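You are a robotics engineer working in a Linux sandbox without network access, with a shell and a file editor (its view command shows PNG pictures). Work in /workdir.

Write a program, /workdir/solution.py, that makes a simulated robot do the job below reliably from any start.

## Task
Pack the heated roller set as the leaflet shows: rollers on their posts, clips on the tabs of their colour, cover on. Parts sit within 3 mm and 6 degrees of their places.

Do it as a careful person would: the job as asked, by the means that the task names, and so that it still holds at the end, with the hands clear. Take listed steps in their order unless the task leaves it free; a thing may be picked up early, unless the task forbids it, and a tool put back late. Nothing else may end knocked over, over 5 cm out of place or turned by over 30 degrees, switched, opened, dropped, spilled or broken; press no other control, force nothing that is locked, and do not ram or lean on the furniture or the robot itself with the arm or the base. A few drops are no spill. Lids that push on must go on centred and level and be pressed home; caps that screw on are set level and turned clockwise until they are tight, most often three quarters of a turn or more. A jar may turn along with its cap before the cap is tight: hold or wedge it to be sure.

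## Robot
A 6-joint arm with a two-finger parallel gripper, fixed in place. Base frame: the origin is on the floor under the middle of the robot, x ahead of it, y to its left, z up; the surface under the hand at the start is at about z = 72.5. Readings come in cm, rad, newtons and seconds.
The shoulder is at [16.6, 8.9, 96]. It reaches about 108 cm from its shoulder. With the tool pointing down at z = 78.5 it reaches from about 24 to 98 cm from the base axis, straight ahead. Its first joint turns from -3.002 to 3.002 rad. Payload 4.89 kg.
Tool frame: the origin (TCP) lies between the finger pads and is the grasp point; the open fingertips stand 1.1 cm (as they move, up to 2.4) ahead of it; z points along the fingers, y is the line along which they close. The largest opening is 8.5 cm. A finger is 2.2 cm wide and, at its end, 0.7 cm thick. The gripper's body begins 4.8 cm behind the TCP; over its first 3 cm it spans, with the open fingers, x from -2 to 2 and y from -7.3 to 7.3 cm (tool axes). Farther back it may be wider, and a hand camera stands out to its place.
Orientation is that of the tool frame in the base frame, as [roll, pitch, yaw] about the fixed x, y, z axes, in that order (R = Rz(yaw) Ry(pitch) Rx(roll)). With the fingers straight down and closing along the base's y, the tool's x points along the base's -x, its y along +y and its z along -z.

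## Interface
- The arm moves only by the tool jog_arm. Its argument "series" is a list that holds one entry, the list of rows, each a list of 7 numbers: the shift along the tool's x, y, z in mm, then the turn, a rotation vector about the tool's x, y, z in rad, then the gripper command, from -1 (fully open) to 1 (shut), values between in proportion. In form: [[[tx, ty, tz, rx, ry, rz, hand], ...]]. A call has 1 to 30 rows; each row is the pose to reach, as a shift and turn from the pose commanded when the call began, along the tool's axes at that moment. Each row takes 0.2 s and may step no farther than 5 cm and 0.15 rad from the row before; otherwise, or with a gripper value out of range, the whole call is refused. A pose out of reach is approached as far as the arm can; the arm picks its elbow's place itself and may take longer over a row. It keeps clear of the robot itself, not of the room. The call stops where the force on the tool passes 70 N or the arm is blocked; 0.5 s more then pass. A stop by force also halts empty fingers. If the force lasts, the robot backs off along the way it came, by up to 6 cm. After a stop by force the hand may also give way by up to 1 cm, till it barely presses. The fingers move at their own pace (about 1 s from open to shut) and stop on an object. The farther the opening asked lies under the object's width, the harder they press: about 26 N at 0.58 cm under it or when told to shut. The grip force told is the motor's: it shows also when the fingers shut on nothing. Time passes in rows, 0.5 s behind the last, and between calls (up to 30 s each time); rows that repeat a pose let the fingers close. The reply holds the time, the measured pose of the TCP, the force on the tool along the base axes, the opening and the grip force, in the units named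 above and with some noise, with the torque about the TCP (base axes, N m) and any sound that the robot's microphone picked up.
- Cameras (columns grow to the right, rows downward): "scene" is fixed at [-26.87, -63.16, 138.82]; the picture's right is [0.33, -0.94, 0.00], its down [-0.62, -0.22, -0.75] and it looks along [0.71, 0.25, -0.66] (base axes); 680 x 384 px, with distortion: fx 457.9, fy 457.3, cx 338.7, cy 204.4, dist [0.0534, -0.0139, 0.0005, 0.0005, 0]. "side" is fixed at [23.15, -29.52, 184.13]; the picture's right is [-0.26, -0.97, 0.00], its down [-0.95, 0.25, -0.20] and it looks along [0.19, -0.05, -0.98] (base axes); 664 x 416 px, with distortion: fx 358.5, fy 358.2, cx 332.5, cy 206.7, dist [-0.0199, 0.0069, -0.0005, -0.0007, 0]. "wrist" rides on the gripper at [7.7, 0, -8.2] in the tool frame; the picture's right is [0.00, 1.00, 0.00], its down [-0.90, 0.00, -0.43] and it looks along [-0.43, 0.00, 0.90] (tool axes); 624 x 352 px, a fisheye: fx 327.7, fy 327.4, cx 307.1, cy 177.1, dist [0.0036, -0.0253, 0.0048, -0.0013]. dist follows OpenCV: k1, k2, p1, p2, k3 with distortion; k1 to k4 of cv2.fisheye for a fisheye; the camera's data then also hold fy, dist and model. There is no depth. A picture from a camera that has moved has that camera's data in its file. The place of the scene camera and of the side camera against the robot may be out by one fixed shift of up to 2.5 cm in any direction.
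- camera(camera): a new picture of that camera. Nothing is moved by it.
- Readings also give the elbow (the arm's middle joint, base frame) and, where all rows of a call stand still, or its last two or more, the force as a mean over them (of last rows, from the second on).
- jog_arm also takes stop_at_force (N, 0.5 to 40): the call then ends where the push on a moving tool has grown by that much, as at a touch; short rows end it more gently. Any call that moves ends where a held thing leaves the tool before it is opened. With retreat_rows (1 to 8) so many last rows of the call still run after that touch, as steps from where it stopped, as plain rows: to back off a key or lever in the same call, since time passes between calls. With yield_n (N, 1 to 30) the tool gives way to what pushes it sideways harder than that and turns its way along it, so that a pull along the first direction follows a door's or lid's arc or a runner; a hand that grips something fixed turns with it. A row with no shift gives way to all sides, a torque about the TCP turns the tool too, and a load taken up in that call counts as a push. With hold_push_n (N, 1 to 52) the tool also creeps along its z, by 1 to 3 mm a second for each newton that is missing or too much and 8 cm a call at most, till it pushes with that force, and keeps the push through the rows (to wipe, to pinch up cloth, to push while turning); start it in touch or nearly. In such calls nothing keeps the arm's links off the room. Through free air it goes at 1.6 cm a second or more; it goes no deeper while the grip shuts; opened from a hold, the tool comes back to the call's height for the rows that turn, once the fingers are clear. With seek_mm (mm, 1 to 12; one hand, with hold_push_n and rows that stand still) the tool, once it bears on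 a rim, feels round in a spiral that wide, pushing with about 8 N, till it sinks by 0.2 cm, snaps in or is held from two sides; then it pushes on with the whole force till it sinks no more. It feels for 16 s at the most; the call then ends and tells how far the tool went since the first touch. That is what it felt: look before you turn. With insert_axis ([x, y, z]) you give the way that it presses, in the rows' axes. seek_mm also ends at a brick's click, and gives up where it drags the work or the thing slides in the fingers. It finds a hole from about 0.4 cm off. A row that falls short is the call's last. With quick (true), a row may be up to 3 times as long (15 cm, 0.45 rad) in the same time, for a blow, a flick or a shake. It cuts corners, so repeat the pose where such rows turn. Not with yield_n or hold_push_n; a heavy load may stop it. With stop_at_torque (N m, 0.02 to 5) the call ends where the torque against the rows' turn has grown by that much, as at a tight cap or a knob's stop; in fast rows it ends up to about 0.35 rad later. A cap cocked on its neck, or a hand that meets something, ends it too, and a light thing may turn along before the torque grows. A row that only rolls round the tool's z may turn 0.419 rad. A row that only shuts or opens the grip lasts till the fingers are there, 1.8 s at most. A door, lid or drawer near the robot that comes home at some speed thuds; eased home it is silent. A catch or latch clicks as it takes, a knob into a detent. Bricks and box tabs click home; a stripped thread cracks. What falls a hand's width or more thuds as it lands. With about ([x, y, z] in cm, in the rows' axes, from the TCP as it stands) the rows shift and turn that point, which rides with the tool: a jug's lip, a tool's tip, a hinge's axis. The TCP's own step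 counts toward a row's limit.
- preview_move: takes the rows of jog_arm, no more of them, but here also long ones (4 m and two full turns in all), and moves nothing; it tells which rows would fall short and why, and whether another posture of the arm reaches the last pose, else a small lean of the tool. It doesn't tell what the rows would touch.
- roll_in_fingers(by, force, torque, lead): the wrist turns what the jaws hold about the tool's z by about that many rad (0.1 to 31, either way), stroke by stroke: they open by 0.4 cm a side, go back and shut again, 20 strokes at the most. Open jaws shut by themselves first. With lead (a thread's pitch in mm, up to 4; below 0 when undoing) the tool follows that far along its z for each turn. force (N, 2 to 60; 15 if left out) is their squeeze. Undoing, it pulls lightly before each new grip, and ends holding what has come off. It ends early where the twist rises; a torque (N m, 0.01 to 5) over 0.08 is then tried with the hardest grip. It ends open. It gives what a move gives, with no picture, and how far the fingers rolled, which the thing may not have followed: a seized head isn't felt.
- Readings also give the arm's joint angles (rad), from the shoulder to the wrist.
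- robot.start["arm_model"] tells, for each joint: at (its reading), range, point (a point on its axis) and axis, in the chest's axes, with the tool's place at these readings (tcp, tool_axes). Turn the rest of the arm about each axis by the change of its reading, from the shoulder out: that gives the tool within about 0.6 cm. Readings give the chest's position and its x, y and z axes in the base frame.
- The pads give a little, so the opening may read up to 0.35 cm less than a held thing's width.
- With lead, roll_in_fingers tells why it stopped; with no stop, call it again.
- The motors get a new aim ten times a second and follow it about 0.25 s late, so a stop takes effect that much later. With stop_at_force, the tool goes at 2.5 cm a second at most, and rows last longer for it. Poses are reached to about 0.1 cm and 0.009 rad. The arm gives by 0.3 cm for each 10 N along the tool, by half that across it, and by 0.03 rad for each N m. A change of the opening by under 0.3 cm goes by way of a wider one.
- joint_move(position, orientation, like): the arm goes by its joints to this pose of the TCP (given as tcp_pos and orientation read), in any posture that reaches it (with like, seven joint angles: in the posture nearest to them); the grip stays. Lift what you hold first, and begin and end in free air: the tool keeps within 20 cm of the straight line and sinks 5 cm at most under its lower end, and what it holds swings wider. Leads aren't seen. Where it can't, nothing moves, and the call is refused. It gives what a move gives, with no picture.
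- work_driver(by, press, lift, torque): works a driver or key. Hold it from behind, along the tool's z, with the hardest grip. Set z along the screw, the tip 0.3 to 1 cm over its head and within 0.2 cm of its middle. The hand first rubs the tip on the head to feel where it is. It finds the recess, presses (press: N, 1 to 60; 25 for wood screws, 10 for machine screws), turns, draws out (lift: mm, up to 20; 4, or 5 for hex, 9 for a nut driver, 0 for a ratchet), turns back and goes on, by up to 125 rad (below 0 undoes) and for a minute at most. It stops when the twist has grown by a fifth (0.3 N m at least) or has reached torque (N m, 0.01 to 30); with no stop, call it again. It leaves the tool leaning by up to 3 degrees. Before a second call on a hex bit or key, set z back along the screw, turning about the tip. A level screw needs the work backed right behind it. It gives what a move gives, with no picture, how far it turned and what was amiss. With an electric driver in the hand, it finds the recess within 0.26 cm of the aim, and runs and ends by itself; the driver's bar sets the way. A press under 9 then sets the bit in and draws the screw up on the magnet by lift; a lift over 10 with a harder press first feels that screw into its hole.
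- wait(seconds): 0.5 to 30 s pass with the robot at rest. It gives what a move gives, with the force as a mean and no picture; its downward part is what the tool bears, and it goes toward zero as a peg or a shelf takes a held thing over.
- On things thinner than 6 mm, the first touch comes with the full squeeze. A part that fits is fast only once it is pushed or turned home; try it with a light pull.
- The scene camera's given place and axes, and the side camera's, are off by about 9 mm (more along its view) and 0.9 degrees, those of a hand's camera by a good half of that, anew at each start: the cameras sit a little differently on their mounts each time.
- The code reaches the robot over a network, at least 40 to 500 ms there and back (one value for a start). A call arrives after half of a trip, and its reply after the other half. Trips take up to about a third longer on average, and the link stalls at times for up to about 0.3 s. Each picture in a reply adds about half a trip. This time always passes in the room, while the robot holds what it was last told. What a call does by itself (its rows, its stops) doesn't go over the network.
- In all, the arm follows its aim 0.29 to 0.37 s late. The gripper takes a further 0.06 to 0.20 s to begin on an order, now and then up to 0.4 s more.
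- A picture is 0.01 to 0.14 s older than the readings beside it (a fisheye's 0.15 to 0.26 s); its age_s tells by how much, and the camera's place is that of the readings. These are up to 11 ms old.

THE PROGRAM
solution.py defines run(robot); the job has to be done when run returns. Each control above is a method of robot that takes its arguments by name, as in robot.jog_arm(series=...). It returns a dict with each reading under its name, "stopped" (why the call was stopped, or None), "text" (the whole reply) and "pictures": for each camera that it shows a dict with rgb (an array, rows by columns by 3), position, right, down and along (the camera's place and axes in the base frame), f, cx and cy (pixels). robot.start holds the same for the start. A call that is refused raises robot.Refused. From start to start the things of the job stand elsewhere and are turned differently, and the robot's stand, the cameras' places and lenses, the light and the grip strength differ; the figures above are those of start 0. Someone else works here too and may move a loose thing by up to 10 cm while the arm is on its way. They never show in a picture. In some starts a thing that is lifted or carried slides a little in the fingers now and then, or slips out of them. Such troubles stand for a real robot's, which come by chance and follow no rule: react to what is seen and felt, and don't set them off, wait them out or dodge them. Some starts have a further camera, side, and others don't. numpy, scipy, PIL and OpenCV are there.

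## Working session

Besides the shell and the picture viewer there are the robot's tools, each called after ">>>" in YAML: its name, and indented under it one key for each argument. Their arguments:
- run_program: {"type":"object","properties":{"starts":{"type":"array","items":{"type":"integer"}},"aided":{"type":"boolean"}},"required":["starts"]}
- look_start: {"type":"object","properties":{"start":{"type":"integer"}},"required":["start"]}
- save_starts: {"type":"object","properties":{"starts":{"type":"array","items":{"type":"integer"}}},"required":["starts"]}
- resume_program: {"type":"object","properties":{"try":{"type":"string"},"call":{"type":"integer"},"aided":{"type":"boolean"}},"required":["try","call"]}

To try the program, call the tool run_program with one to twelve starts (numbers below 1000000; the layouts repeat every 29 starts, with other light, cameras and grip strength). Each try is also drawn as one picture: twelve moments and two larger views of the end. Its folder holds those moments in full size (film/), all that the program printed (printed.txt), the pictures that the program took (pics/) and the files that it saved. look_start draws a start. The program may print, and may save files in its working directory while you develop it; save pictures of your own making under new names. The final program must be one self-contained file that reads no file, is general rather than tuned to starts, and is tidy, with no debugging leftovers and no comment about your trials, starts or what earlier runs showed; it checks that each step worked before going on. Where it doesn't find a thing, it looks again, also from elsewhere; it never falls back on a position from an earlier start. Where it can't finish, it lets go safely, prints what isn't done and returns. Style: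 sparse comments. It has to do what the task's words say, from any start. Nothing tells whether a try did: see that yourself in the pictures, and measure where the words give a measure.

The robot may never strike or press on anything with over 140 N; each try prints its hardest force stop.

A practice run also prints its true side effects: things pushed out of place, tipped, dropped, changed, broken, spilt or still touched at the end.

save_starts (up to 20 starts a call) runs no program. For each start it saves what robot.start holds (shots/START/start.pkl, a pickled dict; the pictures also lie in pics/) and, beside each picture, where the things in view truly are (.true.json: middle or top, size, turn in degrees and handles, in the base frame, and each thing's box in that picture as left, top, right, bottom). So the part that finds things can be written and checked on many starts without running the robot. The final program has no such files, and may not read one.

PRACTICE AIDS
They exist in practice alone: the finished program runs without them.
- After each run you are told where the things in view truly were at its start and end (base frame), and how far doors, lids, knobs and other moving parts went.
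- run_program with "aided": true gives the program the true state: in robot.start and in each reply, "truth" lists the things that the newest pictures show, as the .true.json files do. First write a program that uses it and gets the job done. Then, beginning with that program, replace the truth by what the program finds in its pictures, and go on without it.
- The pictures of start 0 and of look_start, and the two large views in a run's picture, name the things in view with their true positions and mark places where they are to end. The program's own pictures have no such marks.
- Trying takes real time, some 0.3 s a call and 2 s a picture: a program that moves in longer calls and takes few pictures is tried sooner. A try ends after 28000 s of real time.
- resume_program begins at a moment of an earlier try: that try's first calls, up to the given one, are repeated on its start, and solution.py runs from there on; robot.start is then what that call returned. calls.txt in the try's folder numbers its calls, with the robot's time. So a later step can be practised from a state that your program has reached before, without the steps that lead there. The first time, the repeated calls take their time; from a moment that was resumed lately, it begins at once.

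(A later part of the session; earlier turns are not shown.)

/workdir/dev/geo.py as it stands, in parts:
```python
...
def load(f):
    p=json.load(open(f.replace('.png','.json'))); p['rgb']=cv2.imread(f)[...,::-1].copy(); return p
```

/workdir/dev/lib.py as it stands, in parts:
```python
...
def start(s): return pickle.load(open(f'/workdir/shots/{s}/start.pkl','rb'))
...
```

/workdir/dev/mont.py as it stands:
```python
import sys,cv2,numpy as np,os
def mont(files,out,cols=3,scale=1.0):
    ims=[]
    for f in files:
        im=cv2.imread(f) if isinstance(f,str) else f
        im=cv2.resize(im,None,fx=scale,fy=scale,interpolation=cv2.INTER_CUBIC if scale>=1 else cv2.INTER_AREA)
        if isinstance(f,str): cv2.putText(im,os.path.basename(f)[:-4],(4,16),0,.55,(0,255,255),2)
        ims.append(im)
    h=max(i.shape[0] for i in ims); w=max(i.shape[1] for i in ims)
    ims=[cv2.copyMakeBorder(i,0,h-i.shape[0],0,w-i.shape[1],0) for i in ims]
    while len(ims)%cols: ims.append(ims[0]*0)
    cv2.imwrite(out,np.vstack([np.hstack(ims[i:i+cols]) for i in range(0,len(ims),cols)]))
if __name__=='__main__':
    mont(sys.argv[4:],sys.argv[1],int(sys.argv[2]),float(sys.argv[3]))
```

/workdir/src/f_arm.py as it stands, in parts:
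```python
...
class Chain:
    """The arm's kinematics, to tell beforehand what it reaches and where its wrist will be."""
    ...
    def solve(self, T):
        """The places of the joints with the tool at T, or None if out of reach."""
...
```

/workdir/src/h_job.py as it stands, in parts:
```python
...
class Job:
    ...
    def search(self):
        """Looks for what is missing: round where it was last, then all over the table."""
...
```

>>> run_program:
  starts: [12,27,0,5]
  aided: true

```text
start 12: the program ran to its end; ended at 2 s after 30 calls; force stops 0; side effects: none; picture: runs/016_start12/film.png
truly, at the start (base frame, cm): large roller middle [26.1, -53.5, 75.5], turned 143.0 degrees; large roller middle [25.5, -71.9, 75.5], turned 13.0 degrees; large roller middle [16.7, -63.8, 75.5], turned 6.0 degrees; large roller middle [30.3, -57.4, 75.5], turned 130.0 degrees; medium roller middle [50.9, -16.0, 75.5], turned 98.0 degrees; medium roller middle [37.8, -84.7, 75.5], turned 20.0 degrees; medium roller middle [9.8, -60.5, 75.5], turned -53.0 degrees; medium roller middle [11.8, -75.2, 75.5], turned -30.0 degrees; small roller middle [34.4, -73.4, 75.5], turned 172.0 degrees; small roller middle [32.7, -63.0, 75.5], turned -85.0 degrees; small roller middle [45.3, -24.8, 75.5], turned -167.0 degrees; small roller middle [46.4, -61.1, 75.5], turned -117.0 degrees; roller clip middle [66.0, -10.6, 74.2], turned -36.0 degrees; roller clip middle [62.0, -20.8, 74.2], turned 44.0 degrees; roller clip middle [41.9, -27.8, 74.2], turned 72.0 degrees; roller clip middle [63.1, -28.5, 74.2], turned -112.0 degrees
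truly, at the end (base frame, cm): large roller middle [26.1, -53.5, 75.5], turned 143.0 degrees; large roller middle [25.5, -71.9, 75.5], turned 13.0 degrees; large roller middle [16.7, -63.8, 75.5], turned 6.0 degrees; large roller middle [30.3, -57.4, 75.5], turned 130.0 degrees; medium roller middle [50.9, -16.0, 75.5], turned 98.0 degrees; medium roller middle [37.8, -84.7, 75.5], turned 20.0 degrees; medium roller middle [9.8, -60.5, 75.5], turned -53.0 degrees; medium roller middle [11.8, -75.2, 75.5], turned -30.0 degrees; small roller middle [34.4, -73.4, 75.5], turned 172.0 degrees; small roller middle [32.7, -63.0, 75.5], turned -85.0 degrees; small roller middle [45.3, -24.8, 75.5], turned -167.0 degrees; small roller middle [46.4, -61.1, 75.5], turned -117.0 degrees; roller clip middle [66.0, -10.6, 74.2], turned -36.0 degrees; roller clip middle [62.0, -20.8, 74.2], turned 44.0 degrees; roller clip middle [41.9, -27.8, 74.2], turned 72.0 degrees; roller clip middle [63.1, -28.5, 74.2], turned -112.0 degrees
d meet the robot's body; short by 0.9 cm and 0.017 rad; no clear posture reaches the last pose from here)", 'would fall short': "row 8, 9, 10, 11, 12, 13, 14, 15, 16, 17, 18, 19, 20, 21, 22, 23, 24, 25, 26 (row 8: the arm would meet the robot's body; short by 0.9 cm and 0.017 rad; no clear posture reaches the last pose from here)", 'truth': [{'name': 'large roller', 'centre': [26.1, -53.5, 75.5], 'size': [3.6, 3.6, 6.0], 'yaw': 143.0, 'tilt': 0, 'foot_top_z': [72.5, 78.5]}, {'name': 'large roller', 'centre': [25.5, -71.9, 75.5], 'size': [3.6, 3.6, 6.0], 'yaw': 13.0, 'tilt': 0, 'foot_top_z': [72.5, 78.5]}, {'name': 'large roller', 'centre': [16.7, -63.8, 75.5], 'size': [3.6, 3.6, 6.0], 'yaw': 6.0, 'tilt': 0, 'foot_top_z': [72.5, 78.5]}, {'name': 'large roller',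 'centre': [30.3, -57.4, 75.5], 'size': [3.6, 3.6, 6.0], 'yaw': 130.0, 'tilt': 0, 'foot_top_z': [72.5, 78.5]}, {'name': 'medium roller', 'centre': [50.9, -16.0, 75.5], 'size': [2.9, 2.9, 6.0], 'yaw': 98.0, 'tilt': 0, 'foot_top_z': [72.5, 78.5]}, {'name': 'medium roller', 'centre': [37.8, -84.7, 75.5], 'size': [2.9, 2.9, 6.0], 'yaw': 20.0, 'tilt': 0, 'foot_top_z': [72.5, 78.5]}, {'name': 'medium roller', 'centre': [9.8, -60.5, 75.5], 'size': [2.9, 2.9, 6.0], 'yaw': -53.0, 'tilt': 0, 'foot_top_z': [72.5, 78.5]}, {'name': 'medium roller', 'centre': [11.8, -75.2, 75.5], 'size': [2.9, 2.9, 6.0], 'yaw': -30.0, 'tilt': 0, 'foot_top_z': [72.5, 78.5]}, {'name': 'small roller', 'centre': [34.4, -73.4, 75.5], 'size': [2.3, 2.3, 6.0], 'yaw': 172.0, 'tilt': 0, 'foot_top_z': [72.5, 78.5]}, {'name': 'small roller', 'centre': [32.7, -63.0, 75.5], 'size': [2.3, 2.3, 6.0], 'yaw': -85.0, 'tilt': 0, 'foot_top_z': [72.5, 78.5]}, {'name': 'small roller', 'centre': [45.3, -24.8, 75.5], 'size': [2.3, 2.3, 6.0], 'yaw': -167.0, 'tilt': 0, 'foot_top_z': [72.5, 78.5]}, {'name': 'small roller', 'centre': [46.4, -61.1, 75.5], 'size': [2.3, 2.3, 6.0], 'yaw': -117.0, 'tilt': 0, 'foot_top_z': [72.5, 78.5]}, {'name': 'roller clip', 'centre': [66.0, -10.6, 74.2], 'size': [1.8, 1.8, 3.4], 'yaw': -36.0, 'tilt': 0, 'foot_top_z': [72.5, 75.9]}, {'name': 'roller clip', 'centre': [62.0, -20.8, 74.2], 'size': [1.8, 1.8, 3.4], 'yaw': 44.0, 'tilt': 0, 'foot_top_z': [72.5, 75.9]}, {'name': 'roller clip', 'centre': [41.9, -27.8, 74.2], 'size': [1.8, 1.8, 3.4], 'yaw': 72.0, 'tilt': 0, 'foot_top_z': [72.5, 75.9]}, {'name': 'roller clip', 'centre': [63.1, -28.5, 74.2], 'size': [1.8, 1.8, 3.4], 'yaw': -112.0, 'tilt': 0, 'foot_top_z': [72.5, 75.9]}]}

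start 27: the program ran to its end; ended at 11 s after 30 calls; force stops 0; side effects: none; picture: runs/016_start27/film.png
truly, at the start (base frame, cm): large roller middle [38.2, -80.9, 75.5], turned -45.0 degrees; large roller middle [14.8, -82.9, 75.5], turned 75.0 degrees; large roller middle [24.3, -57.4, 75.5], turned -78.0 degrees; large roller middle [17.0, -62.6, 75.5], turned -33.0 degrees; medium roller middle [31.8, -73.4, 75.5], turned 178.0 degrees; medium roller middle [17.0, -77.3, 75.5], turned -52.0 degrees; medium roller middle [40.0, -65.5, 75.5], turned 78.0 degrees; medium roller middle [30.0, -63.0, 75.5], turned 157.0 degrees; small roller middle [46.4, -92.8, 75.5], turned 3.0 degrees; small roller middle [39.5, -40.9, 75.5], turned -150.0 degrees; small roller middle [29.4, -49.5, 75.5], turned 77.0 degrees; small roller middle [58.7, -65.9, 75.5], turned -116.0 degrees; roller clip middle [52.9, -29.0, 74.2], turned -159.0 degrees; roller clip middle [58.3, -31.5, 74.2], turned -157.0 degrees; roller clip middle [41.4, -36.3, 74.2], turned -58.0 degrees; roller clip middle [62.5, -23.6, 74.2], turned 88.0 degrees
truly, at the end (base frame, cm): large roller middle [38.2, -80.9, 75.5], turned -45.0 degrees; large roller middle [14.8, -82.9, 75.5], turned 75.0 degrees; large roller middle [24.3, -57.4, 75.5], turned -78.0 degrees; large roller middle [17.0, -62.6, 75.5], turned -33.0 degrees; medium roller middle [31.8, -73.4, 75.5], turned 178.0 degrees; medium roller middle [17.0, -77.3, 75.5], turned -52.0 degrees; medium roller middle [40.0, -65.5, 75.5], turned 78.0 degrees; medium roller middle [30.0, -63.0, 75.5], turned 157.0 degrees; small roller middle [46.4, -92.8, 75.5], turned 3.0 degrees; small roller middle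 [39.5, -40.9, 75.5], turned -150.0 degrees; small roller middle [29.4, -49.5, 75.5], turned 77.0 degrees; small roller middle [58.7, -65.9, 75.5], turned -116.0 degrees; roller clip middle [52.9, -29.0, 74.2], turned -159.0 degrees; roller clip middle [58.3, -31.5, 74.2], turned -157.0 degrees; roller clip middle [41.4, -36.3, 74.2], turned -58.0 degrees; roller clip middle [62.5, -23.6, 74.2], turned 88.0 degrees
eet the robot's body; short by 1.1 cm and 0.017 rad; no clear posture reaches the last pose from here)", 'would fall short': "row 8, 9, 10, 11, 12, 13, 14, 15, 16, 17, 18, 19, 20, 21, 22, 23, 24, 25, 26 (row 8: the arm would meet the robot's body; short by 1.1 cm and 0.017 rad; no clear posture reaches the last pose from here)", 'truth': [{'name': 'large roller', 'centre': [38.2, -80.9, 75.5], 'size': [3.6, 3.6, 6.0], 'yaw': -45.0, 'tilt': 0, 'foot_top_z': [72.5, 78.5]}, {'name': 'large roller', 'centre': [14.8, -82.9, 75.5], 'size': [3.6, 3.6, 6.0], 'yaw': 75.0, 'tilt': 0, 'foot_top_z': [72.5, 78.5]}, {'name': 'large roller', 'centre': [24.3, -57.4, 75.5], 'size': [3.6, 3.6, 6.0], 'yaw': -78.0, 'tilt': 0, 'foot_top_z': [72.5, 78.5]}, {'name': 'large roller', 'centre': [17.0, -62.6, 75.5], 'size': [3.6, 3.6, 6.0], 'yaw': -33.0, 'tilt': 0, 'foot_top_z': [72.5, 78.5]}, {'name': 'medium roller', 'centre': [31.8, -73.4, 75.5], 'size': [2.9, 2.9, 6.0], 'yaw': 178.0, 'tilt': 0, 'foot_top_z': [72.5, 78.5]}, {'name': 'medium roller', 'centre': [17.0, -77.3, 75.5], 'size': [2.9, 2.9, 6.0], 'yaw': -52.0, 'tilt': 0, 'foot_top_z': [72.5, 78.5]}, {'name': 'medium roller', 'centre': [40.0, -65.5, 75.5], 'size': [2.9, 2.9, 6.0], 'yaw': 78.0, 'tilt': 0, 'foot_top_z': [72.5, 78.5]}, {'name': 'medium roller', 'centre': [30.0, -63.0, 75.5], 'size': [2.9, 2.9, 6.0], 'yaw': 157.0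, 'tilt': 0, 'foot_top_z': [72.5, 78.5]}, {'name': 'small roller', 'centre': [46.4, -92.8, 75.5], 'size': [2.3, 2.3, 6.0], 'yaw': 3.0, 'tilt': 0, 'foot_top_z': [72.5, 78.5]}, {'name': 'small roller', 'centre': [39.5, -40.9, 75.5], 'size': [2.3, 2.3, 6.0], 'yaw': -150.0, 'tilt': 0, 'foot_top_z': [72.5, 78.5]}, {'name': 'small roller', 'centre': [29.4, -49.5, 75.5], 'size': [2.3, 2.3, 6.0], 'yaw': 77.0, 'tilt': 0, 'foot_top_z': [72.5, 78.5]}, {'name': 'small roller', 'centre': [58.7, -65.9, 75.5], 'size': [2.3, 2.3, 6.0], 'yaw': -116.0, 'tilt': 0, 'foot_top_z': [72.5, 78.5]}, {'name': 'roller clip', 'centre': [52.9, -29.0, 74.2], 'size': [1.8, 1.8, 3.4], 'yaw': -159.0, 'tilt': 0, 'foot_top_z': [72.5, 75.9]}, {'name': 'roller clip', 'centre': [58.3, -31.5, 74.2], 'size': [1.8, 1.8, 3.4], 'yaw': -157.0, 'tilt': 0, 'foot_top_z': [72.5, 75.9]}, {'name': 'roller clip', 'centre': [41.4, -36.3, 74.2], 'size': [1.8, 1.8, 3.4], 'yaw': -58.0, 'tilt': 0, 'foot_top_z': [72.5, 75.9]}, {'name': 'roller clip', 'centre': [62.5, -23.6, 74.2], 'size': [1.8, 1.8, 3.4], 'yaw': 88.0, 'tilt': 0, 'foot_top_z': [72.5, 75.9]}]}

start 0: the program ran to its end; ended at 10 s after 30 calls; force stops 0; side effects: none; picture: runs/016_start0/film.png
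truly, at the start (base frame, cm): large roller middle [22.4, -60.5, 75.5], turned -60.0 degrees; large roller middle [45.6, -52.3, 75.5], turned 178.0 degrees; large roller middle [44.7, -80.3, 75.5], turned -26.0 degrees; large roller middle [27.3, -37.2, 75.5], turned 54.0 degrees; medium roller middle [18.0, -47.2, 75.5], turned -87.0 degrees; medium roller middle [39.5, -56.5, 75.5], turned -168.0 degrees; medium roller middle [31.0, -42.5, 75.5], turned -32.0 degrees; medium roller middle [25.3, -50.0, 75.5], turned 78.0 degrees; small roller middle [37.6, -65.3, 75.5], turned -168.0 degrees; small roller middle [33.4, -79.0, 75.5], turned 20.0 degrees; small roller middle [8.2, -54.6, 75.5], turned -2.0 degrees; small roller middle [12.9, -50.4, 75.5], turned -150.0 degrees; roller clip middle [46.4, -20.7, 74.2], turned 81.0 degrees; roller clip middle [76.4, 10.0, 74.2], turned 106.0 degrees; roller clip middle [53.2, -8.2, 74.2], turned -139.0 degrees; roller clip middle [61.8, -9.1, 74.2], turned 42.0 degrees
truly, at the end (base frame, cm): large roller middle [22.4, -60.5, 75.5], turned -60.0 degrees; large roller middle [45.6, -52.3, 75.5], turned 178.0 degrees; large roller middle [44.7, -80.3, 75.5], turned -26.0 degrees; large roller middle [27.3, -37.2, 75.5], turned 54.0 degrees; medium roller middle [18.0, -47.2, 75.5], turned -87.0 degrees; medium roller middle [39.5, -56.5, 75.5], turned -168.0 degrees; medium roller middle [31.0, -42.5, 75.5], turned -32.0 degrees; medium roller middle [25.3, -50.0, 75.5], turned 78.0 degrees; small roller middle [37.6, -65.3, 75.5], turned -168.0 degrees; small roller middle [33.4, -79.0, 75.5], turned 20.0 degrees; small roller middle [8.2, -54.6, 75.5], turned -2.0 degrees; small roller middle [12.9, -50.4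, 75.5], turned -150.0 degrees; roller clip middle [46.4, -20.7, 74.2], turned 81.0 degrees; roller clip middle [76.4, 10.0, 74.2], turned 106.0 degrees; roller clip middle [53.2, -8.2, 74.2], turned -139.0 degrees; roller clip middle [61.8, -9.1, 74.2], turned 42.0 degrees
ld meet the robot's body; short by 1.1 cm and 0.017 rad; no clear posture reaches the last pose from here)", 'would fall short': "row 8, 9, 10, 11, 12, 13, 14, 15, 16, 17, 18, 19, 20, 21, 22, 23, 24, 25, 26 (row 8: the arm would meet the robot's body; short by 1.1 cm and 0.017 rad; no clear posture reaches the last pose from here)", 'truth': [{'name': 'large roller', 'centre': [22.4, -60.5, 75.5], 'size': [3.6, 3.6, 6.0], 'yaw': -60.0, 'tilt': 0, 'foot_top_z': [72.5, 78.5]}, {'name': 'large roller', 'centre': [45.6, -52.3, 75.5], 'size': [3.6, 3.6, 6.0], 'yaw': 178.0, 'tilt': 0, 'foot_top_z': [72.5, 78.5]}, {'name': 'large roller', 'centre': [44.7, -80.3, 75.5], 'size': [3.6, 3.6, 6.0], 'yaw': -26.0, 'tilt': 0, 'foot_top_z': [72.5, 78.5]}, {'name': 'large roller', 'centre': [27.3, -37.2, 75.5], 'size': [3.6, 3.6, 6.0], 'yaw': 54.0, 'tilt': 0, 'foot_top_z': [72.5, 78.5]}, {'name': 'medium roller', 'centre': [18.0, -47.2, 75.5], 'size': [2.9, 2.9, 6.0], 'yaw': -87.0, 'tilt': 0, 'foot_top_z': [72.5, 78.5]}, {'name': 'medium roller', 'centre': [39.5, -56.5, 75.5], 'size': [2.9, 2.9, 6.0], 'yaw': -168.0, 'tilt': 0, 'foot_top_z': [72.5, 78.5]}, {'name': 'medium roller', 'centre': [31.0, -42.5, 75.5], 'size': [2.9, 2.9, 6.0], 'yaw': -32.0, 'tilt': 0, 'foot_top_z': [72.5, 78.5]}, {'name': 'medium roller', 'centre': [25.3, -50.0, 75.5], 'size': [2.9, 2.9, 6.0], 'yaw': 78.0, 'tilt': 0, 'foot_top_z': [72.5, 78.5]}, {'name': 'small roller', 'centre': [37.6, -65.3, 75.5], 'size': [2.3, 2.3, 6.0], 'yaw': -168.0, 'tilt':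 0, 'foot_top_z': [72.5, 78.5]}, {'name': 'small roller', 'centre': [33.4, -79.0, 75.5], 'size': [2.3, 2.3, 6.0], 'yaw': 20.0, 'tilt': 0, 'foot_top_z': [72.5, 78.5]}, {'name': 'small roller', 'centre': [8.2, -54.6, 75.5], 'size': [2.3, 2.3, 6.0], 'yaw': -2.0, 'tilt': 0, 'foot_top_z': [72.5, 78.5]}, {'name': 'small roller', 'centre': [12.9, -50.4, 75.5], 'size': [2.3, 2.3, 6.0], 'yaw': -150.0, 'tilt': 0, 'foot_top_z': [72.5, 78.5]}, {'name': 'roller clip', 'centre': [46.4, -20.7, 74.2], 'size': [1.8, 1.8, 3.4], 'yaw': 81.0, 'tilt': 0, 'foot_top_z': [72.5, 75.9]}, {'name': 'roller clip', 'centre': [76.4, 10.0, 74.2], 'size': [1.8, 1.8, 3.4], 'yaw': 106.0, 'tilt': 0, 'foot_top_z': [72.5, 75.9]}, {'name': 'roller clip', 'centre': [53.2, -8.2, 74.2], 'size': [1.8, 1.8, 3.4], 'yaw': -139.0, 'tilt': 0, 'foot_top_z': [72.5, 75.9]}, {'name': 'roller clip', 'centre': [61.8, -9.1, 74.2], 'size': [1.8, 1.8, 3.4], 'yaw': 42.0, 'tilt': 0, 'foot_top_z': [72.5, 75.9]}]}

start 5: the program ran to its end; ended at 7 s after 30 calls; force stops 0; side effects: none; picture: runs/016_start5/film.png
truly, at the start (base frame, cm): large roller middle [47.3, -67.8, 75.5], turned 165.0 degrees; large roller middle [26.9, -60.0, 75.5], turned 85.0 degrees; large roller middle [13.2, -51.7, 75.5], turned -156.0 degrees; large roller middle [35.2, -76.9, 75.5], turned -8.0 degrees; medium roller middle [57.4, -52.0, 75.5], turned 127.0 degrees; medium roller middle [20.2, -44.1, 75.5], turned -10.0 degrees; medium roller middle [28.7, -68.7, 75.5], turned -50.0 degrees; medium roller middle [8.9, -62.1, 75.5], turned 1.0 degrees; small roller middle [25.0, -50.6, 75.5], turned -118.0 degrees; small roller middle [40.2, -56.6, 75.5], turned -3.0 degrees; small roller middle [52.1, -58.0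, 75.5], turned 44.0 degrees; small roller middle [14.7, -65.6, 75.5], turned 67.0 degrees; roller clip middle [69.9, -10.7, 74.2], turned -113.0 degrees; roller clip middle [51.7, -13.5, 74.2], turned 97.0 degrees; roller clip middle [35.0, -28.9, 74.2], turned 174.0 degrees; roller clip middle [66.3, 0.3, 74.2], turned -59.0 degrees
truly, at the end (base frame, cm): large roller middle [47.3, -67.8, 75.5], turned 165.0 degrees; large roller middle [26.9, -60.0, 75.5], turned 85.0 degrees; large roller middle [13.2, -51.7, 75.5], turned -156.0 degrees; large roller middle [35.2, -76.9, 75.5], turned -8.0 degrees; medium roller middle [57.4, -52.0, 75.5], turned 127.0 degrees; medium roller middle [20.2, -44.1, 75.5], turned -10.0 degrees; medium roller middle [28.7, -68.7, 75.5], turned -50.0 degrees; medium roller middle [8.9, -62.1, 75.5], turned 1.0 degrees; small roller middle [25.0, -50.6, 75.5], turned -118.0 degrees; small roller middle [40.2, -56.6, 75.5], turned -3.0 degrees; small roller middle [52.1, -58.0, 75.5], turned 44.0 degrees; small roller middle [14.7, -65.6, 75.5], turned 67.0 degrees; roller clip middle [69.9, -10.7, 74.2], turned -113.0 degrees; roller clip middle [51.7, -13.5, 74.2], turned 97.0 degrees; roller clip middle [35.0, -28.9, 74.2], turned 174.0 degrees; roller clip middle [66.3, 0.3, 74.2], turned -59.0 degrees
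ould meet the robot's body; short by 1.1 cm and 0.017 rad; no clear posture reaches the last pose from here)", 'would fall short': "row 8, 9, 10, 11, 12, 13, 14, 15, 16, 17, 18, 19, 20, 21, 22, 23, 24, 25, 26 (row 8: the arm would meet the robot's body; short by 1.1 cm and 0.017 rad; no clear posture reaches the last pose from here)", 'truth': [{'name': 'large roller', 'centre': [47.3, -67.8, 75.5], 'size': [3.6, 3.6, 6.0], 'yaw': 165.0, 'tilt': 0, 'foot_top_z': [72.5, 78.5]}, {'name': 'large roller', 'centre': [26.9, -60.0, 75.5], 'size': [3.6, 3.6, 6.0], 'yaw': 85.0, 'tilt': 0, 'foot_top_z': [72.5, 78.5]}, {'name': 'large roller', 'centre': [13.2, -51.7, 75.5], 'size': [3.6, 3.6, 6.0], 'yaw': -156.0, 'tilt': 0, 'foot_top_z': [72.5, 78.5]}, {'name': 'large roller', 'centre': [35.2, -76.9, 75.5], 'size': [3.6, 3.6, 6.0], 'yaw': -8.0, 'tilt': 0, 'foot_top_z': [72.5, 78.5]}, {'name': 'medium roller', 'centre': [57.4, -52.0, 75.5], 'size': [2.9, 2.9, 6.0], 'yaw': 127.0, 'tilt': 0, 'foot_top_z': [72.5, 78.5]}, {'name': 'medium roller', 'centre': [20.2, -44.1, 75.5], 'size': [2.9, 2.9, 6.0], 'yaw': -10.0, 'tilt': 0, 'foot_top_z': [72.5, 78.5]}, {'name': 'medium roller', 'centre': [28.7, -68.7, 75.5], 'size': [2.9, 2.9, 6.0], 'yaw': -50.0, 'tilt': 0, 'foot_top_z': [72.5, 78.5]}, {'name': 'medium roller', 'centre': [8.9, -62.1, 75.5], 'size': [2.9, 2.9, 6.0], 'yaw': 1.0, 'tilt': 0, 'foot_top_z': [72.5, 78.5]}, {'name': 'small roller', 'centre': [25.0, -50.6, 75.5], 'size': [2.3, 2.3, 6.0], 'yaw': -118.0, 'tilt': 0, 'foot_top_z': [72.5, 78.5]}, {'name': 'small roller', 'centre': [40.2, -56.6, 75.5], 'size': [2.3, 2.3, 6.0], 'yaw': -3.0, 'tilt': 0, 'foot_top_z': [72.5, 78.5]}, {'name': 'small roller', 'centre': [52.1, -58.0, 75.5], 'size': [2.3, 2.3, 6.0], 'yaw': 44.0, 'tilt': 0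, 'foot_top_z': [72.5, 78.5]}, {'name': 'small roller', 'centre': [14.7, -65.6, 75.5], 'size': [2.3, 2.3, 6.0], 'yaw': 67.0, 'tilt': 0, 'foot_top_z': [72.5, 78.5]}, {'name': 'roller clip', 'centre': [69.9, -10.7, 74.2], 'size': [1.8, 1.8, 3.4], 'yaw': -113.0, 'tilt': 0, 'foot_top_z': [72.5, 75.9]}, {'name': 'roller clip', 'centre': [51.7, -13.5, 74.2], 'size': [1.8, 1.8, 3.4], 'yaw': 97.0, 'tilt': 0, 'foot_top_z': [72.5, 75.9]}, {'name': 'roller clip', 'centre': [35.0, -28.9, 74.2], 'size': [1.8, 1.8, 3.4], 'yaw': 174.0, 'tilt': 0, 'foot_top_z': [72.5, 75.9]}, {'name': 'roller clip', 'centre': [66.3, 0.3, 74.2], 'size': [1.8, 1.8, 3.4], 'yaw': -59.0, 'tilt': 0, 'foot_top_z': [72.5, 75.9]}]}
```

```bash
cd /workdir/dev; cat > q23.py <<'E'
from lib import *
import re
for s in (12,27,0,5):
    out,sc,sd=pickle.load(open(f'/workdir/runs/016_start{s}/prev.pkl','rb')); ch=Chain(start(s))
    print('start',s,sc,sd)
    for z,r,lean,path,text in out:
        m=re.search(r'short: row (\d+)',text)
        if not m: print(z,r,lean,'ok',text[:80]); continue
        k=int(m.group(1))-1; why=re.search(r'\(row \d+: ([^;]*);',text).group(1)
        P=ch.solve(path[k])
        if s==12 or (z==90): print(z,r,lean,'row',k,why[:30],None if P is None else np.round(P[2:],0).tolist())
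E
python q23.py
```

```text
start 12 [-39.15 -58.22 144.87] [  7.56 -37.11 186.98]
78 45 0 row 7 the arm would meet the robot's [[1.0, -13.0, 136.0], [-6.0, -31.0, 102.0], [6.0, -36.0, 102.0], [2.0, -45.0, 92.0]]
78 45 0.5 row 1 the arm would meet the robot's [[1.0, -14.0, 136.0], [-6.0, -33.0, 102.0], [6.0, -38.0, 102.0], [7.0, -45.0, 90.0]]
78 55 0 row 8 the arm would meet the robot's [[-0.0, -19.0, 133.0], [-8.0, -41.0, 102.0], [3.0, -46.0, 102.0], [0.0, -55.0, 92.0]]
78 55 0.5 row 4 the arm would meet the robot's [[-1.0, -20.0, 133.0], [-10.0, -43.0, 102.0], [2.0, -47.0, 102.0], [3.0, -55.0, 90.0]]
78 65 0 row 12 the arm would meet the robot's [[-5.0, -24.0, 129.0], [-18.0, -49.0, 102.0], [-7.0, -55.0, 102.0], [-11.0, -64.0, 92.0]]
78 65 0.5 row 8 the arm would meet the robot's [[-6.0, -25.0, 128.0], [-19.0, -51.0, 102.0], [-7.0, -56.0, 102.0], [-7.0, -65.0, 90.0]]
78 75 0 ok every row is in reach
78 75 0.5 ok every row is in reach
78 85 0 ok every row is in reach
78 85 0.5 ok every row is in reach
90 45 0 row 9 the arm would meet the robot's [[5.0, -3.0, 138.0], [-9.0, -30.0, 114.0], [3.0, -36.0, 114.0], [-2.0, -45.0, 104.0]]
90 45 0.5 row 3 the arm would meet the robot's [[5.0, -4.0, 138.0], [-9.0, -32.0, 114.0], [3.0, -38.0, 114.0], [3.0, -45.0, 102.0]]
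90 55 0 row 9 the arm would meet the robot's [[2.0, -11.0, 137.0], [-10.0, -41.0, 114.0], [1.0, -46.0, 114.0], [-2.0, -55.0, 104.0]]
90 55 0.5 row 4 the arm would meet the robot's [[2.0, -13.0, 136.0], [-10.0, -43.0, 114.0], [2.0, -47.0, 114.0], [3.0, -55.0, 102.0]]
90 65 0 row 10 the arm would meet the robot's [[-1.0, -19.0, 133.0], [-14.0, -51.0, 114.0], [-2.0, -55.0, 114.0], [-6.0, -65.0, 104.0]]
90 65 0.5 row 7 the arm would meet the robot's [[-2.0, -20.0, 133.0], [-16.0, -51.0, 114.0], [-5.0, -57.0, 114.0], [-4.0, -65.0, 102.0]]
90 75 0 row 14 the arm would meet the robot's [[-7.0, -25.0, 127.0], [-26.0, -58.0, 114.0], [-14.0, -64.0, 114.0], [-19.0, -72.0, 104.0]]
90 75 0.5 row 11 the arm would meet the robot's [[-9.0, -26.0, 126.0], [-27.0, -58.0, 113.0], [-16.0, -64.0, 113.0], [-17.0, -73.0, 102.0]]
90 85 0 ok every row is in reach
90 85 0.5 ok every row is in reach
105 45 0 row 7 the arm would meet the robot's [[9.0, 4.0, 138.0], [-6.0, -31.0, 129.0], [6.0, -36.0, 129.0], [2.0, -45.0, 119.0]]
105 45 0.5 row 3 the arm would meet the robot's [[8.0, 2.0, 138.0], [-9.0, -32.0, 129.0], [3.0, -38.0, 129.0], [3.0, -45.0, 117.0]]
105 55 0 row 10 the arm would meet the robot's [[4.0, -6.0, 138.0], [-12.0, -40.0, 129.0], [-1.0, -46.0, 129.0], [-5.0, -55.0, 119.0]]
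105 55 0.5 row 6 the arm would meet the robot's [[3.0, -7.0, 138.0], [-14.0, -42.0, 129.0], [-2.0, -47.0, 129.0], [-2.0, -55.0, 117.0]]
105 65 0 row 9 the arm would meet the robot's [[1.0, -15.0, 136.0], [-11.0, -51.0, 129.0], [1.0, -56.0, 129.0], [-3.0, -65.0, 119.0]]
105 65 0.5 row 6 the arm would meet the robot's [[0.0, -16.0, 135.0], [-14.0, -52.0, 129.0], [-2.0, -57.0, 129.0], [-1.0, -65.0, 117.0]]
105 75 0 row 13 the arm would meet the robot's [[-5.0, -24.0, 130.0], [-23.0, -59.0, 129.0], [-12.0, -64.0, 129.0], [-16.0, -73.0, 119.0]]
105 75 0.5 row 9 the arm would meet the robot's [[-5.0, -25.0, 129.0], [-22.0, -60.0, 128.0], [-11.0, -66.0, 128.0], [-10.0, -75.0, 117.0]]
105 85 0 row 12 joint 3 at its end (1 is at th None
105 85 0.5 row 7 joint 3 at its end (1 is at th None
start 27 [-27.06 -61.58 158.18] [ 33.59 -21.25 190.31]
78 75 0 ok every row is in reach
78 75 0.5 ok every row is in reach
78 85 0 ok every row is in reach
78 85 0.5 ok every row is in reach
90 45 0 row 9 the arm would meet the robot's [[5.0, -3.0, 138.0], [-9.0, -30.0, 114.0], [3.0, -36.0, 114.0], [-2.0, -45.0, 104.0]]
90 45 0.5 row 3 the arm would meet the robot's [[5.0, -4.0, 138.0], [-9.0, -32.0, 114.0], [3.0, -38.0, 114.0], [3.0, -45.0, 102.0]]
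90 55 0 row 9 the arm would meet the robot's [[2.0, -11.0, 137.0], [-10.0, -41.0, 114.0], [1.0, -46.0, 114.0], [-2.0, -55.0, 104.0]]
90 55 0.5 row 4 the arm would meet the robot's [[2.0, -13.0, 136.0], [-10.0, -43.0, 114.0], [2.0, -47.0, 114.0], [3.0, -55.0, 102.0]]
90 65 0 row 10 the arm would meet the robot's [[-1.0, -19.0, 133.0], [-14.0, -51.0, 114.0], [-2.0, -55.0, 114.0], [-6.0, -65.0, 104.0]]
90 65 0.5 row 7 the arm would meet the robot's [[-2.0, -20.0, 133.0], [-16.0, -51.0, 114.0], [-5.0, -57.0, 114.0], [-4.0, -65.0, 102.0]]
90 75 0 row 14 the arm would meet the robot's [[-7.0, -25.0, 127.0], [-26.0, -57.0, 114.0], [-15.0, -64.0, 114.0], [-19.0, -72.0, 104.0]]
90 75 0.5 row 11 the arm would meet the robot's [[-9.0, -26.0, 126.0], [-27.0, -58.0, 113.0], [-16.0, -64.0, 113.0], [-17.0, -73.0, 102.0]]
90 85 0 ok every row is in reach
90 85 0.5 ok every row is in reach
start 0 [-26.87 -63.16 138.82] [ 23.15 -29.52 184.13]
78 75 0 ok every row is in reach
78 75 0.5 ok every row is in reach
78 85 0 ok every row is in reach
78 85 0.5 ok every row is in reach
90 45 0 row 8 the arm would meet the robot's [[6.0, -3.0, 138.0], [-7.0, -31.0, 114.0], [4.0, -36.0, 114.0], [-0.0, -45.0, 104.0]]
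90 45 0.5 row 3 the arm would meet the robot's [[5.0, -4.0, 138.0], [-9.0, -32.0, 114.0], [3.0, -38.0, 114.0], [3.0, -45.0, 102.0]]
90 55 0 row 9 the arm would meet the robot's [[2.0, -11.0, 137.0], [-10.0, -41.0, 114.0], [1.0, -46.0, 114.0], [-2.0, -55.0, 104.0]]
90 55 0.5 row 4 the arm would meet the robot's [[2.0, -13.0, 136.0], [-10.0, -43.0, 114.0], [2.0, -47.0, 114.0], [3.0, -55.0, 102.0]]
90 65 0 row 10 the arm would meet the robot's [[-1.0, -19.0, 133.0], [-14.0, -51.0, 114.0], [-2.0, -55.0, 114.0], [-6.0, -65.0, 104.0]]
90 65 0.5 row 6 the arm would meet the robot's [[-1.0, -20.0, 133.0], [-14.0, -52.0, 114.0], [-2.0, -57.0, 114.0], [-1.0, -65.0, 102.0]]
90 75 0 row 14 the arm would meet the robot's [[-7.0, -25.0, 127.0], [-26.0, -57.0, 114.0], [-14.0, -64.0, 114.0], [-19.0, -72.0, 104.0]]
90 75 0.5 row 11 the arm would meet the robot's [[-9.0, -26.0, 126.0], [-27.0, -58.0, 113.0], [-16.0, -64.0, 113.0], [-17.0, -73.0, 102.0]]
90 85 0 ok every row is in reach
90 85 0.5 ok every row is in reach
start 5 [-45.21 -78.42 181.12] [ 65.17 -29.89 192.33]
78 75 0 ok every row is in reach
78 75 0.5 ok every row is in reach
78 85 0 ok every row is in reach
78 85 0.5 ok every row is in reach
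90 45 0 row 9 the arm would meet the robot's [[5.0, -3.0, 138.0], [-9.0, -30.0, 114.0], [3.0, -36.0, 114.0], [-2.0, -45.0, 104.0]]
90 45 0.5 row 3 the arm would meet the robot's [[5.0, -4.0, 138.0], [-9.0, -32.0, 114.0], [3.0, -38.0, 114.0], [3.0, -45.0, 102.0]]
90 55 0 row 9 the arm would meet the robot's [[2.0, -11.0, 137.0], [-10.0, -41.0, 114.0], [1.0, -46.0, 114.0], [-2.0, -55.0, 104.0]]
90 55 0.5 row 4 the arm would meet the robot's [[2.0, -13.0, 136.0], [-10.0, -43.0, 114.0], [2.0, -47.0, 114.0], [3.0, -55.0, 102.0]]
90 65 0 row 10 the arm would meet the robot's [[-1.0, -19.0, 133.0], [-14.0, -51.0, 114.0], [-2.0, -55.0, 114.0], [-6.0, -65.0, 104.0]]
90 65 0.5 row 7 the arm would meet the robot's [[-2.0, -20.0, 133.0], [-16.0, -51.0, 114.0], [-5.0, -57.0, 114.0], [-4.0, -65.0, 102.0]]
90 75 0 row 14 the arm would meet the robot's [[-7.0, -25.0, 127.0], [-26.0, -57.0, 114.0], [-14.0, -64.0, 114.0], [-19.0, -72.0, 104.0]]
90 75 0.5 row 11 the arm would meet the robot's [[-9.0, -26.0, 126.0], [-27.0, -58.0, 113.0], [-16.0, -64.0, 113.0], [-17.0, -73.0, 102.0]]
90 85 0 ok every row is in reach
90 85 0.5 ok every row is in reach
```

```bash
cd /workdir; grep -h centred runs/015_*/log.txt | head -24; for s in 16 13; do echo == $s; awk '/SETUP askew/{f=1} f' runs/015_start$s/log.txt | cut -c1-150 | head -48; done
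```

```text
 39  109  166 centred [-0.12  0.12] [-0.04  0.09] [0.8, -0.8, 4.5]
 70  195  249 centred [-0.    0.09] [-0.    0.08] [0.5, -0.9, 1.0]
 81  221  277 centred [-0.06 -0.1 ] [-0.1  -0.02] [-1.1, 2.2, 8.9]
 28   80  126 centred [0.01 0.08] [-0.   -0.05] [-0.4, 0.2, 0.0]
 39  102  151 centred [ 0.07 -0.12] [-0.    0.01] [0.1, -0.2, -0.8]
 60  156  203 centred [ 0.12 -0.07] [0.02 0.04] [-0.1, -0.3, -0.4]
 71  181  229 centred [ 0.15 -0.07] [-0.02  0.07] [0.2, -0.2, 0.5]
 38  102  140 centred [-0.12  0.03] [-0.    0.04] [-0.1, -0.5, 0.4]
 63  173  210 centred [-0.13  0.11] [ 0.01 -0.06] [1.3, -0.5, 0.3]
 84  216  261 centred [-0.08 -0.08] [ 0.02 -0.06] [0.0, -0.2, -0.6]
110  283  331 centred [ 0.07 -0.09] [ 0.06 -0.01] [-0.7, 0.2, 0.9]
339  816 1182 centred [ 0.08 -0.04] [-0.06  0.03] [-0.7, 0.2, -1.4]
 30   93  143 centred [ 0.12 -0.03] [ 0.01 -0.03] [1.2, -0.3, -0.9]
 41  119  171 centred [-0.04 -0.07] [-0.03  0.04] [-0.1, 0.7, -0.1]
 46  128  184 centred [0.11 0.05] [0.01 0.07] [-0.2, 0.5, 0.6]
 38  117  156 centred [ 0.01 -0.1 ] [ 0.01 -0.01] [0.1, 0.5, 0.1]
 79  256  308 centred [-0.02 -0.09] [-0.02  0.03] [0.5, 0.0, 0.6]
138  421  529 centred [-0.03  0.1 ] [-0.07  0.  ] [-0.4, -0.2, 1.0]
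551 1512 1847 centred [ 0.02 -0.1 ] [ 0.06 -0.01] [1.1, -0.4, 0.7]
 40  123  164 centred [-0.07  0.07] [-0.06  0.07] [1.0, -0.9, 7.3]
 66  197  236 centred [-0.04  0.09] [-0.04  0.09] [-0.1, -0.1, 1.1]
 87  252  290 centred [-0.04  0.09] [0.04 0.01] [0.0, -0.2, 0.2]
 98  278  316 centred [-0.07  0.04] [-0.01 -0.03] [0.3, 0.8, 0.5]
 47  144  186 centred [-0.07 -0.08] [ 0.02 -0.09] [0.7, 0.0, 3.1]
== 16
314  834 1138 SETUP askew the cover [ 57.74 -44.7   91.12] [-0. -0.  1.] in base [ 0.76  3.89 18.51]
315  835 1141 search ['the cover'] [ 61.87 -33.16  72.61]
317  840 1147 search ['the cover'] [ 61.87 -33.16  72.61]
319  845 1153 blob the cover 1.0 [ 62.98 -42.8   80.11] [0. 0. 1.]
319  845 1153 found the cover [ 62.98 -42.8   80.11] [0. 0. 1.]
326  863 1176 examine the cover 0.974 [ 60.48 -41.72  78.64] [ 0.31 -0.21  0.93] 3
328  872 1186 examine the cover 1.001 [ 60.47 -41.75  78.64] [ 0.31 -0.21  0.93] 4
328  872 1186 grasp the cover 0.8 [ 63.23 -44.1   88.45] [-0.05  0.27 -0.96] 3.0
330  877 1194 closed 1.64 [ 0.01 -0.09 -0.03]
330  877 1194 place the cover False 3.0 [ 31.1  -71.25  83.04] [ 0.25 -0.09 -0.97]
332  887 1208 lower -0.04 [ 0.14 -0.01] True [-0.4, 0.3, -2.3] 1.61
337  895 1219 base [ 0.01 -0.  ] 0.03 [10 15  9 57]
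337  895 1220 sits a purple clip True False 0.95 [ 0.03 -0.06] 5.5
337  895 1220 sits a purple clip True False 1.0 [-0.81  0.07] -7.6
339  898 1224 sits a purple clip True False 1.0 [-0.88  0.11] -1.8
339  898 1224 AUDIT a purple clip
339  898 1224 sits a pink clip False False 1.0 [0.12 0.02] -8.7
341  901 1227 sits a pink clip False False 1.0 [0.15 0.01] -0.3
341  901 1228 sits a pink clip True False 1.0 [-0.65  0.04] -0.1
343  903 1232 sits a pink clip True False 1.0 [-0.81  0.07] 2.7
343  903 1232 AUDIT a pink clip
343  903 1232 sits a teal clip True False 1.0 [ 0.04 -0.07] -4.0
343  903 1232 sits a teal clip True False 1.0 [ 0.03 -0.09] -0.3
343  903 1232 sits a purple roller False False 0.0 [0. 0.] 0.0
345  907 1236 sits a purple roller True True 1.0 [ 0.07 -0.01] 0.0
345  907 1236 sits a purple roller True True 1.0 [-0.01 -0.09] 0.0
345  907 1236 sits a purple roller True True 1.0 [0.04 0.07] 0.0
345  907 1236 sits a purple roller True True 1.0 [-0.05  0.02] 0.0
345  907 1236 sits a pink roller True True 1.0 [0.02 0.08] 0.0
345  907 1236 sits a pink roller True True 1.0 [-0.04  0.06] 0.0
345  907 1236 sits a pink roller True True 1.0 [0.06 0.06] 0.0
345  907 1236 sits a pink roller False False 0.79 [0. 0.] 0.0
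347  910 1240 sits a pink roller True True 1.0 [0.04 0.  ] 0.0
347  910 1240 sits a teal roller True True 1.0 [ 0.03 -0.04] 0.0
347  910 1240 sits a teal roller True True 1.0 [0.05 0.01] 0.0
347  910 1240 sits a teal roller True True 1.0 [0.04 0.09] 0.0
347  910 1240 sits a teal roller True True 1.0 [ 0.03 -0.03] 0.0
353  926 1263 examine a pink clip 0.964 [ 48.47 -49.52  76.41] [0. 0. 1.] 3
355  939 1280 examine a pink clip 0.989 [ 48.32 -49.34  76.41] [0. 0. 1.] 4
357  944 1290 examine a pink clip 0.979 [ 48.35 -49.4   76.41] [0. 0. 1.] 4
363  968 1322 examine a purple clip 1.011 [ 50.21 -51.21  76.41] [0. 0. 1.] 3
365  978 1334 examine a purple clip 1.01 [ 50.21 -51.21  76.41] [0. 0. 1.] 4
365  978 1335 grasp a purple clip 7.2 [ 50.21 -51.21  81.11] [ 0.  0. -1.] 3.2
367  984 1341 closed 1.79 [-0.01  0.04  0.03]
367  984 1341 place a purple clip False 1.2 [ 31.52 -50.4   77.34] [-0.  0. -1.]
369  993 1353 lower 0.01 [-0.02 -0.07] True [-0.9, -0.1, 0.6] 1.79
374  999 1362 examine a purple clip 1.014 [ 31.49 -50.49  72.61] [0. 0. 1.] 1
374  999 1362 grasp a purple clip 0.0 [ 31.49 -50.49  76.11] [ 0.  0. -1.] 3.2
== 13
276  708  982 SETUP askew the cover [ 43.92 -34.74  91.11] [-0.  0.  1.] in base [ 3.52 -2.85 18.56]
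277  710  984 search ['the cover'] [ 48.6  -26.1   72.55]
279  714  990 blob the cover 1.02 [ 39.09 -39.82  72.55] [0. 0. 1.]
279  714  990 found the cover [ 39.09 -39.82  72.55] [0. 0. 1.]
281  718  994 base [ 0.04 -0.  ] 0.12 [1 0 7 0]
291  732 1017 find_base 0.63 [ 7  0  0 66]
293  737 1025 find_base 0.89 [ 8 15  0  0]
297  749 1041 find_base 1.03 [10 16  0  0]
```

```bash
cd /workdir; for s in 78 24 77; do echo == $s; grep -B3 -A1 MISSED runs/015_start$s/log.txt | cut -c1-140 | grep -v "^--" | grep -vE " (base|orient) "| head -32; done
```

```text
== 78
 57  169  220 found a pink clip [ 21.73 -81.82  73.49] [-0.61  0.8   0.  ]
 59  176  228 examine a teal clip 1.018 [ 71.97 -45.05  72.59] [0. 0. 1.] 1
 59  176  228 grasp a teal clip 0.5 [ 71.97 -45.05  76.09] [ 0.  0. -1.] 3.2
 60  180  229 MISSED [ 0.04 -0.01  2.5 ]
 64  186  237 examine a teal clip 1.014 [ 74.38 -14.29  72.59] [0. 0. 1.] 1
 83  235  291 examine a teal clip 0.958 [ 71.91 -45.06  72.59] [0. 0. 1.] 4
 86  253  315 examine a teal clip 0.957 [ 71.91 -45.06  72.59] [0. 0. 1.] 4
 86  253  315 grasp a teal clip 1.0 [ 71.91 -45.06  76.09] [ 0.  0. -1.] 3.2
 87  264  321 MISSED [-0.11 -0.03  2.47]
 91  271  330 examine a pink clip 1.018 [ 42.57 -50.45  72.59] [0. 0. 1.] 1
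105  310  368 sits a pink clip True False 1.0 [ 0.1  -0.06] -0.7
107  315  373 examine a teal clip 1.019 [ 72.04 -45.07  72.59] [0. 0. 1.] 1
107  315  373 grasp a teal clip 2.3 [ 72.54 -45.04  76.  ] [-0.36 -0.02 -0.93] 3.2
108  318  375 MISSED [-1.17  0.07  3.13]
116  337  407 examine a pink clip 0.974 [ 21.53 -82.03  73.49] [-0.58  0.82  0.  ] 3
== 24
395 1072 1437 examine the cover 0.973 [ 58.82 -44.16  77.64] [ 0.47 -0.31  0.83] 4
397 1082 1443 examine the cover 1.002 [ 58.82 -44.16  77.64] [ 0.47 -0.31  0.83] 4
397 1082 1443 grasp the cover 3.9 [ 64.67 -46.25  86.6 ] [-0.7  -0.23 -0.68] 3.0
398 1084 1445 MISSED [-0.85 -1.05  1.27]
407 1106 1469 examine the cover 0.973 [ 58.91 -44.16  77.54] [ 0.45 -0.3   0.84] 3
410 1119 1479 examine the cover 1.0 [ 58.93 -44.16  77.54] [ 0.45 -0.31  0.84] 4
410 1119 1479 grasp the cover 4.0 [ 64.65 -46.22  86.59] [-0.69 -0.24 -0.69] 3.0
411 1122 1482 MISSED [0.88 0.92 1.27]
419 1137 1504 examine the cover 0.973 [ 58.82 -44.11  77.58] [ 0.46 -0.31  0.84] 3
== 77
 80  245  280 examine a pink clip 1.013 [92.78 33.36 72.57] [0. 0. 1.] 1
 80  245  280 grasp a pink clip 3.5 [92.83 32.7  75.91] [-0.04  0.47 -0.88] 3.2
 82  252  284 closed 0.0 [ 0.04 -0.05 -0.02]
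 83  254  284 MISSED [ 0.04 -0.05 -0.02]
 85  255  287 lost a pink clip [92.78 33.36 72.57] 0.0
222  655  801 blob a purple roller 0.99 [98.93 12.83 82.07] [-0.38 -0.92  0.  ]
222  655  801 found a purple roller [98.93 12.83 82.07] [-0.38 -0.92  0.  ]
224  665  811 grasp a purple roller 0.0 [ 46.42 -41.16  77.89] [ 0.  0. -1.] 5.0
225  669  814 MISSED [ 0.36 -0.14  0.37]
231  678  829 grasp a purple roller 0.1 [ 33.03 -35.48  77.89] [ 0.  0. -1.] 5.0
332  979 1291 examine a pink roller 0.988 [91.19 14.88 74.02] [-0.86 -0.52  0.  ] 4
332  979 1291 grasp a pink roller 6.4 [86.47 12.04 75.58] [ 0.57  0.35 -0.74] 4.3
333  985 1299   stopped: stopped in row 9: the arm was blocked (forearm on something outside); the commanded pose is now the measured one []
333  985 1299 MISSED [ 1.74 -0.05  1.51]
344 1022 1339 examine a pink roller 0.989 [91.16 14.94 74.02] [-0.85 -0.53  0.  ] 4
344 1022 1339 grasp a pink roller 7.3 [86.5  12.02 75.58] [ 0.57  0.35 -0.74] 4.3
345 1027 1344 MISSED [-0.99 -0.26  0.62]
355 1061 1380 examine a pink roller 0.987 [91.18 14.92 74.02] [-0.85 -0.52  0.  ] 4
355 1061 1380 grasp a pink roller 14.4 [86.47 12.06 75.58] [ 0.57  0.35 -0.74] 4.3
356 1066 1385 MISSED [0.74 0.13 0.74]
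367 1103 1422 examine a pink roller 0.993 [91.19 14.92 74.02] [-0.85 -0.52  0.  ] 4
367 1103 1423 grasp a pink roller 15.3 [86.49 12.06 75.58] [ 0.57  0.35 -0.74] 4.3
368 1108 1427 MISSED [-0.82 -0.18  0.61]
378 1138 1457 examine a pink roller 0.991 [91.18 14.95 74.02] [-0.85 -0.53  0.  ] 4
378 1138 1457 grasp a pink roller 16.9 [87.82 12.88 75.55] [ 0.57  0.35 -0.74] 3.6
379 1145 1462   stopped: stopped in row 9: the arm was blocked (forearm on something outside); the commanded pose is now the measured one []
379 1145 1462 MISSED [ 1.9  -0.04  1.27]
390 1181 1496 examine a pink roller 0.988 [91.2  14.96 74.02] [-0.85 -0.52  0.  ] 4
390 1181 1497 grasp a pink roller 17.6 [87.84 12.9  75.55] [ 0.57  0.35 -0.74] 3.6
391 1187 1501   stopped: stopped in row 9: the arm was blocked (forearm on something outside); the commanded pose is now the measured one []
391 1187 1501 MISSED [-2.    0.15  1.41]
```

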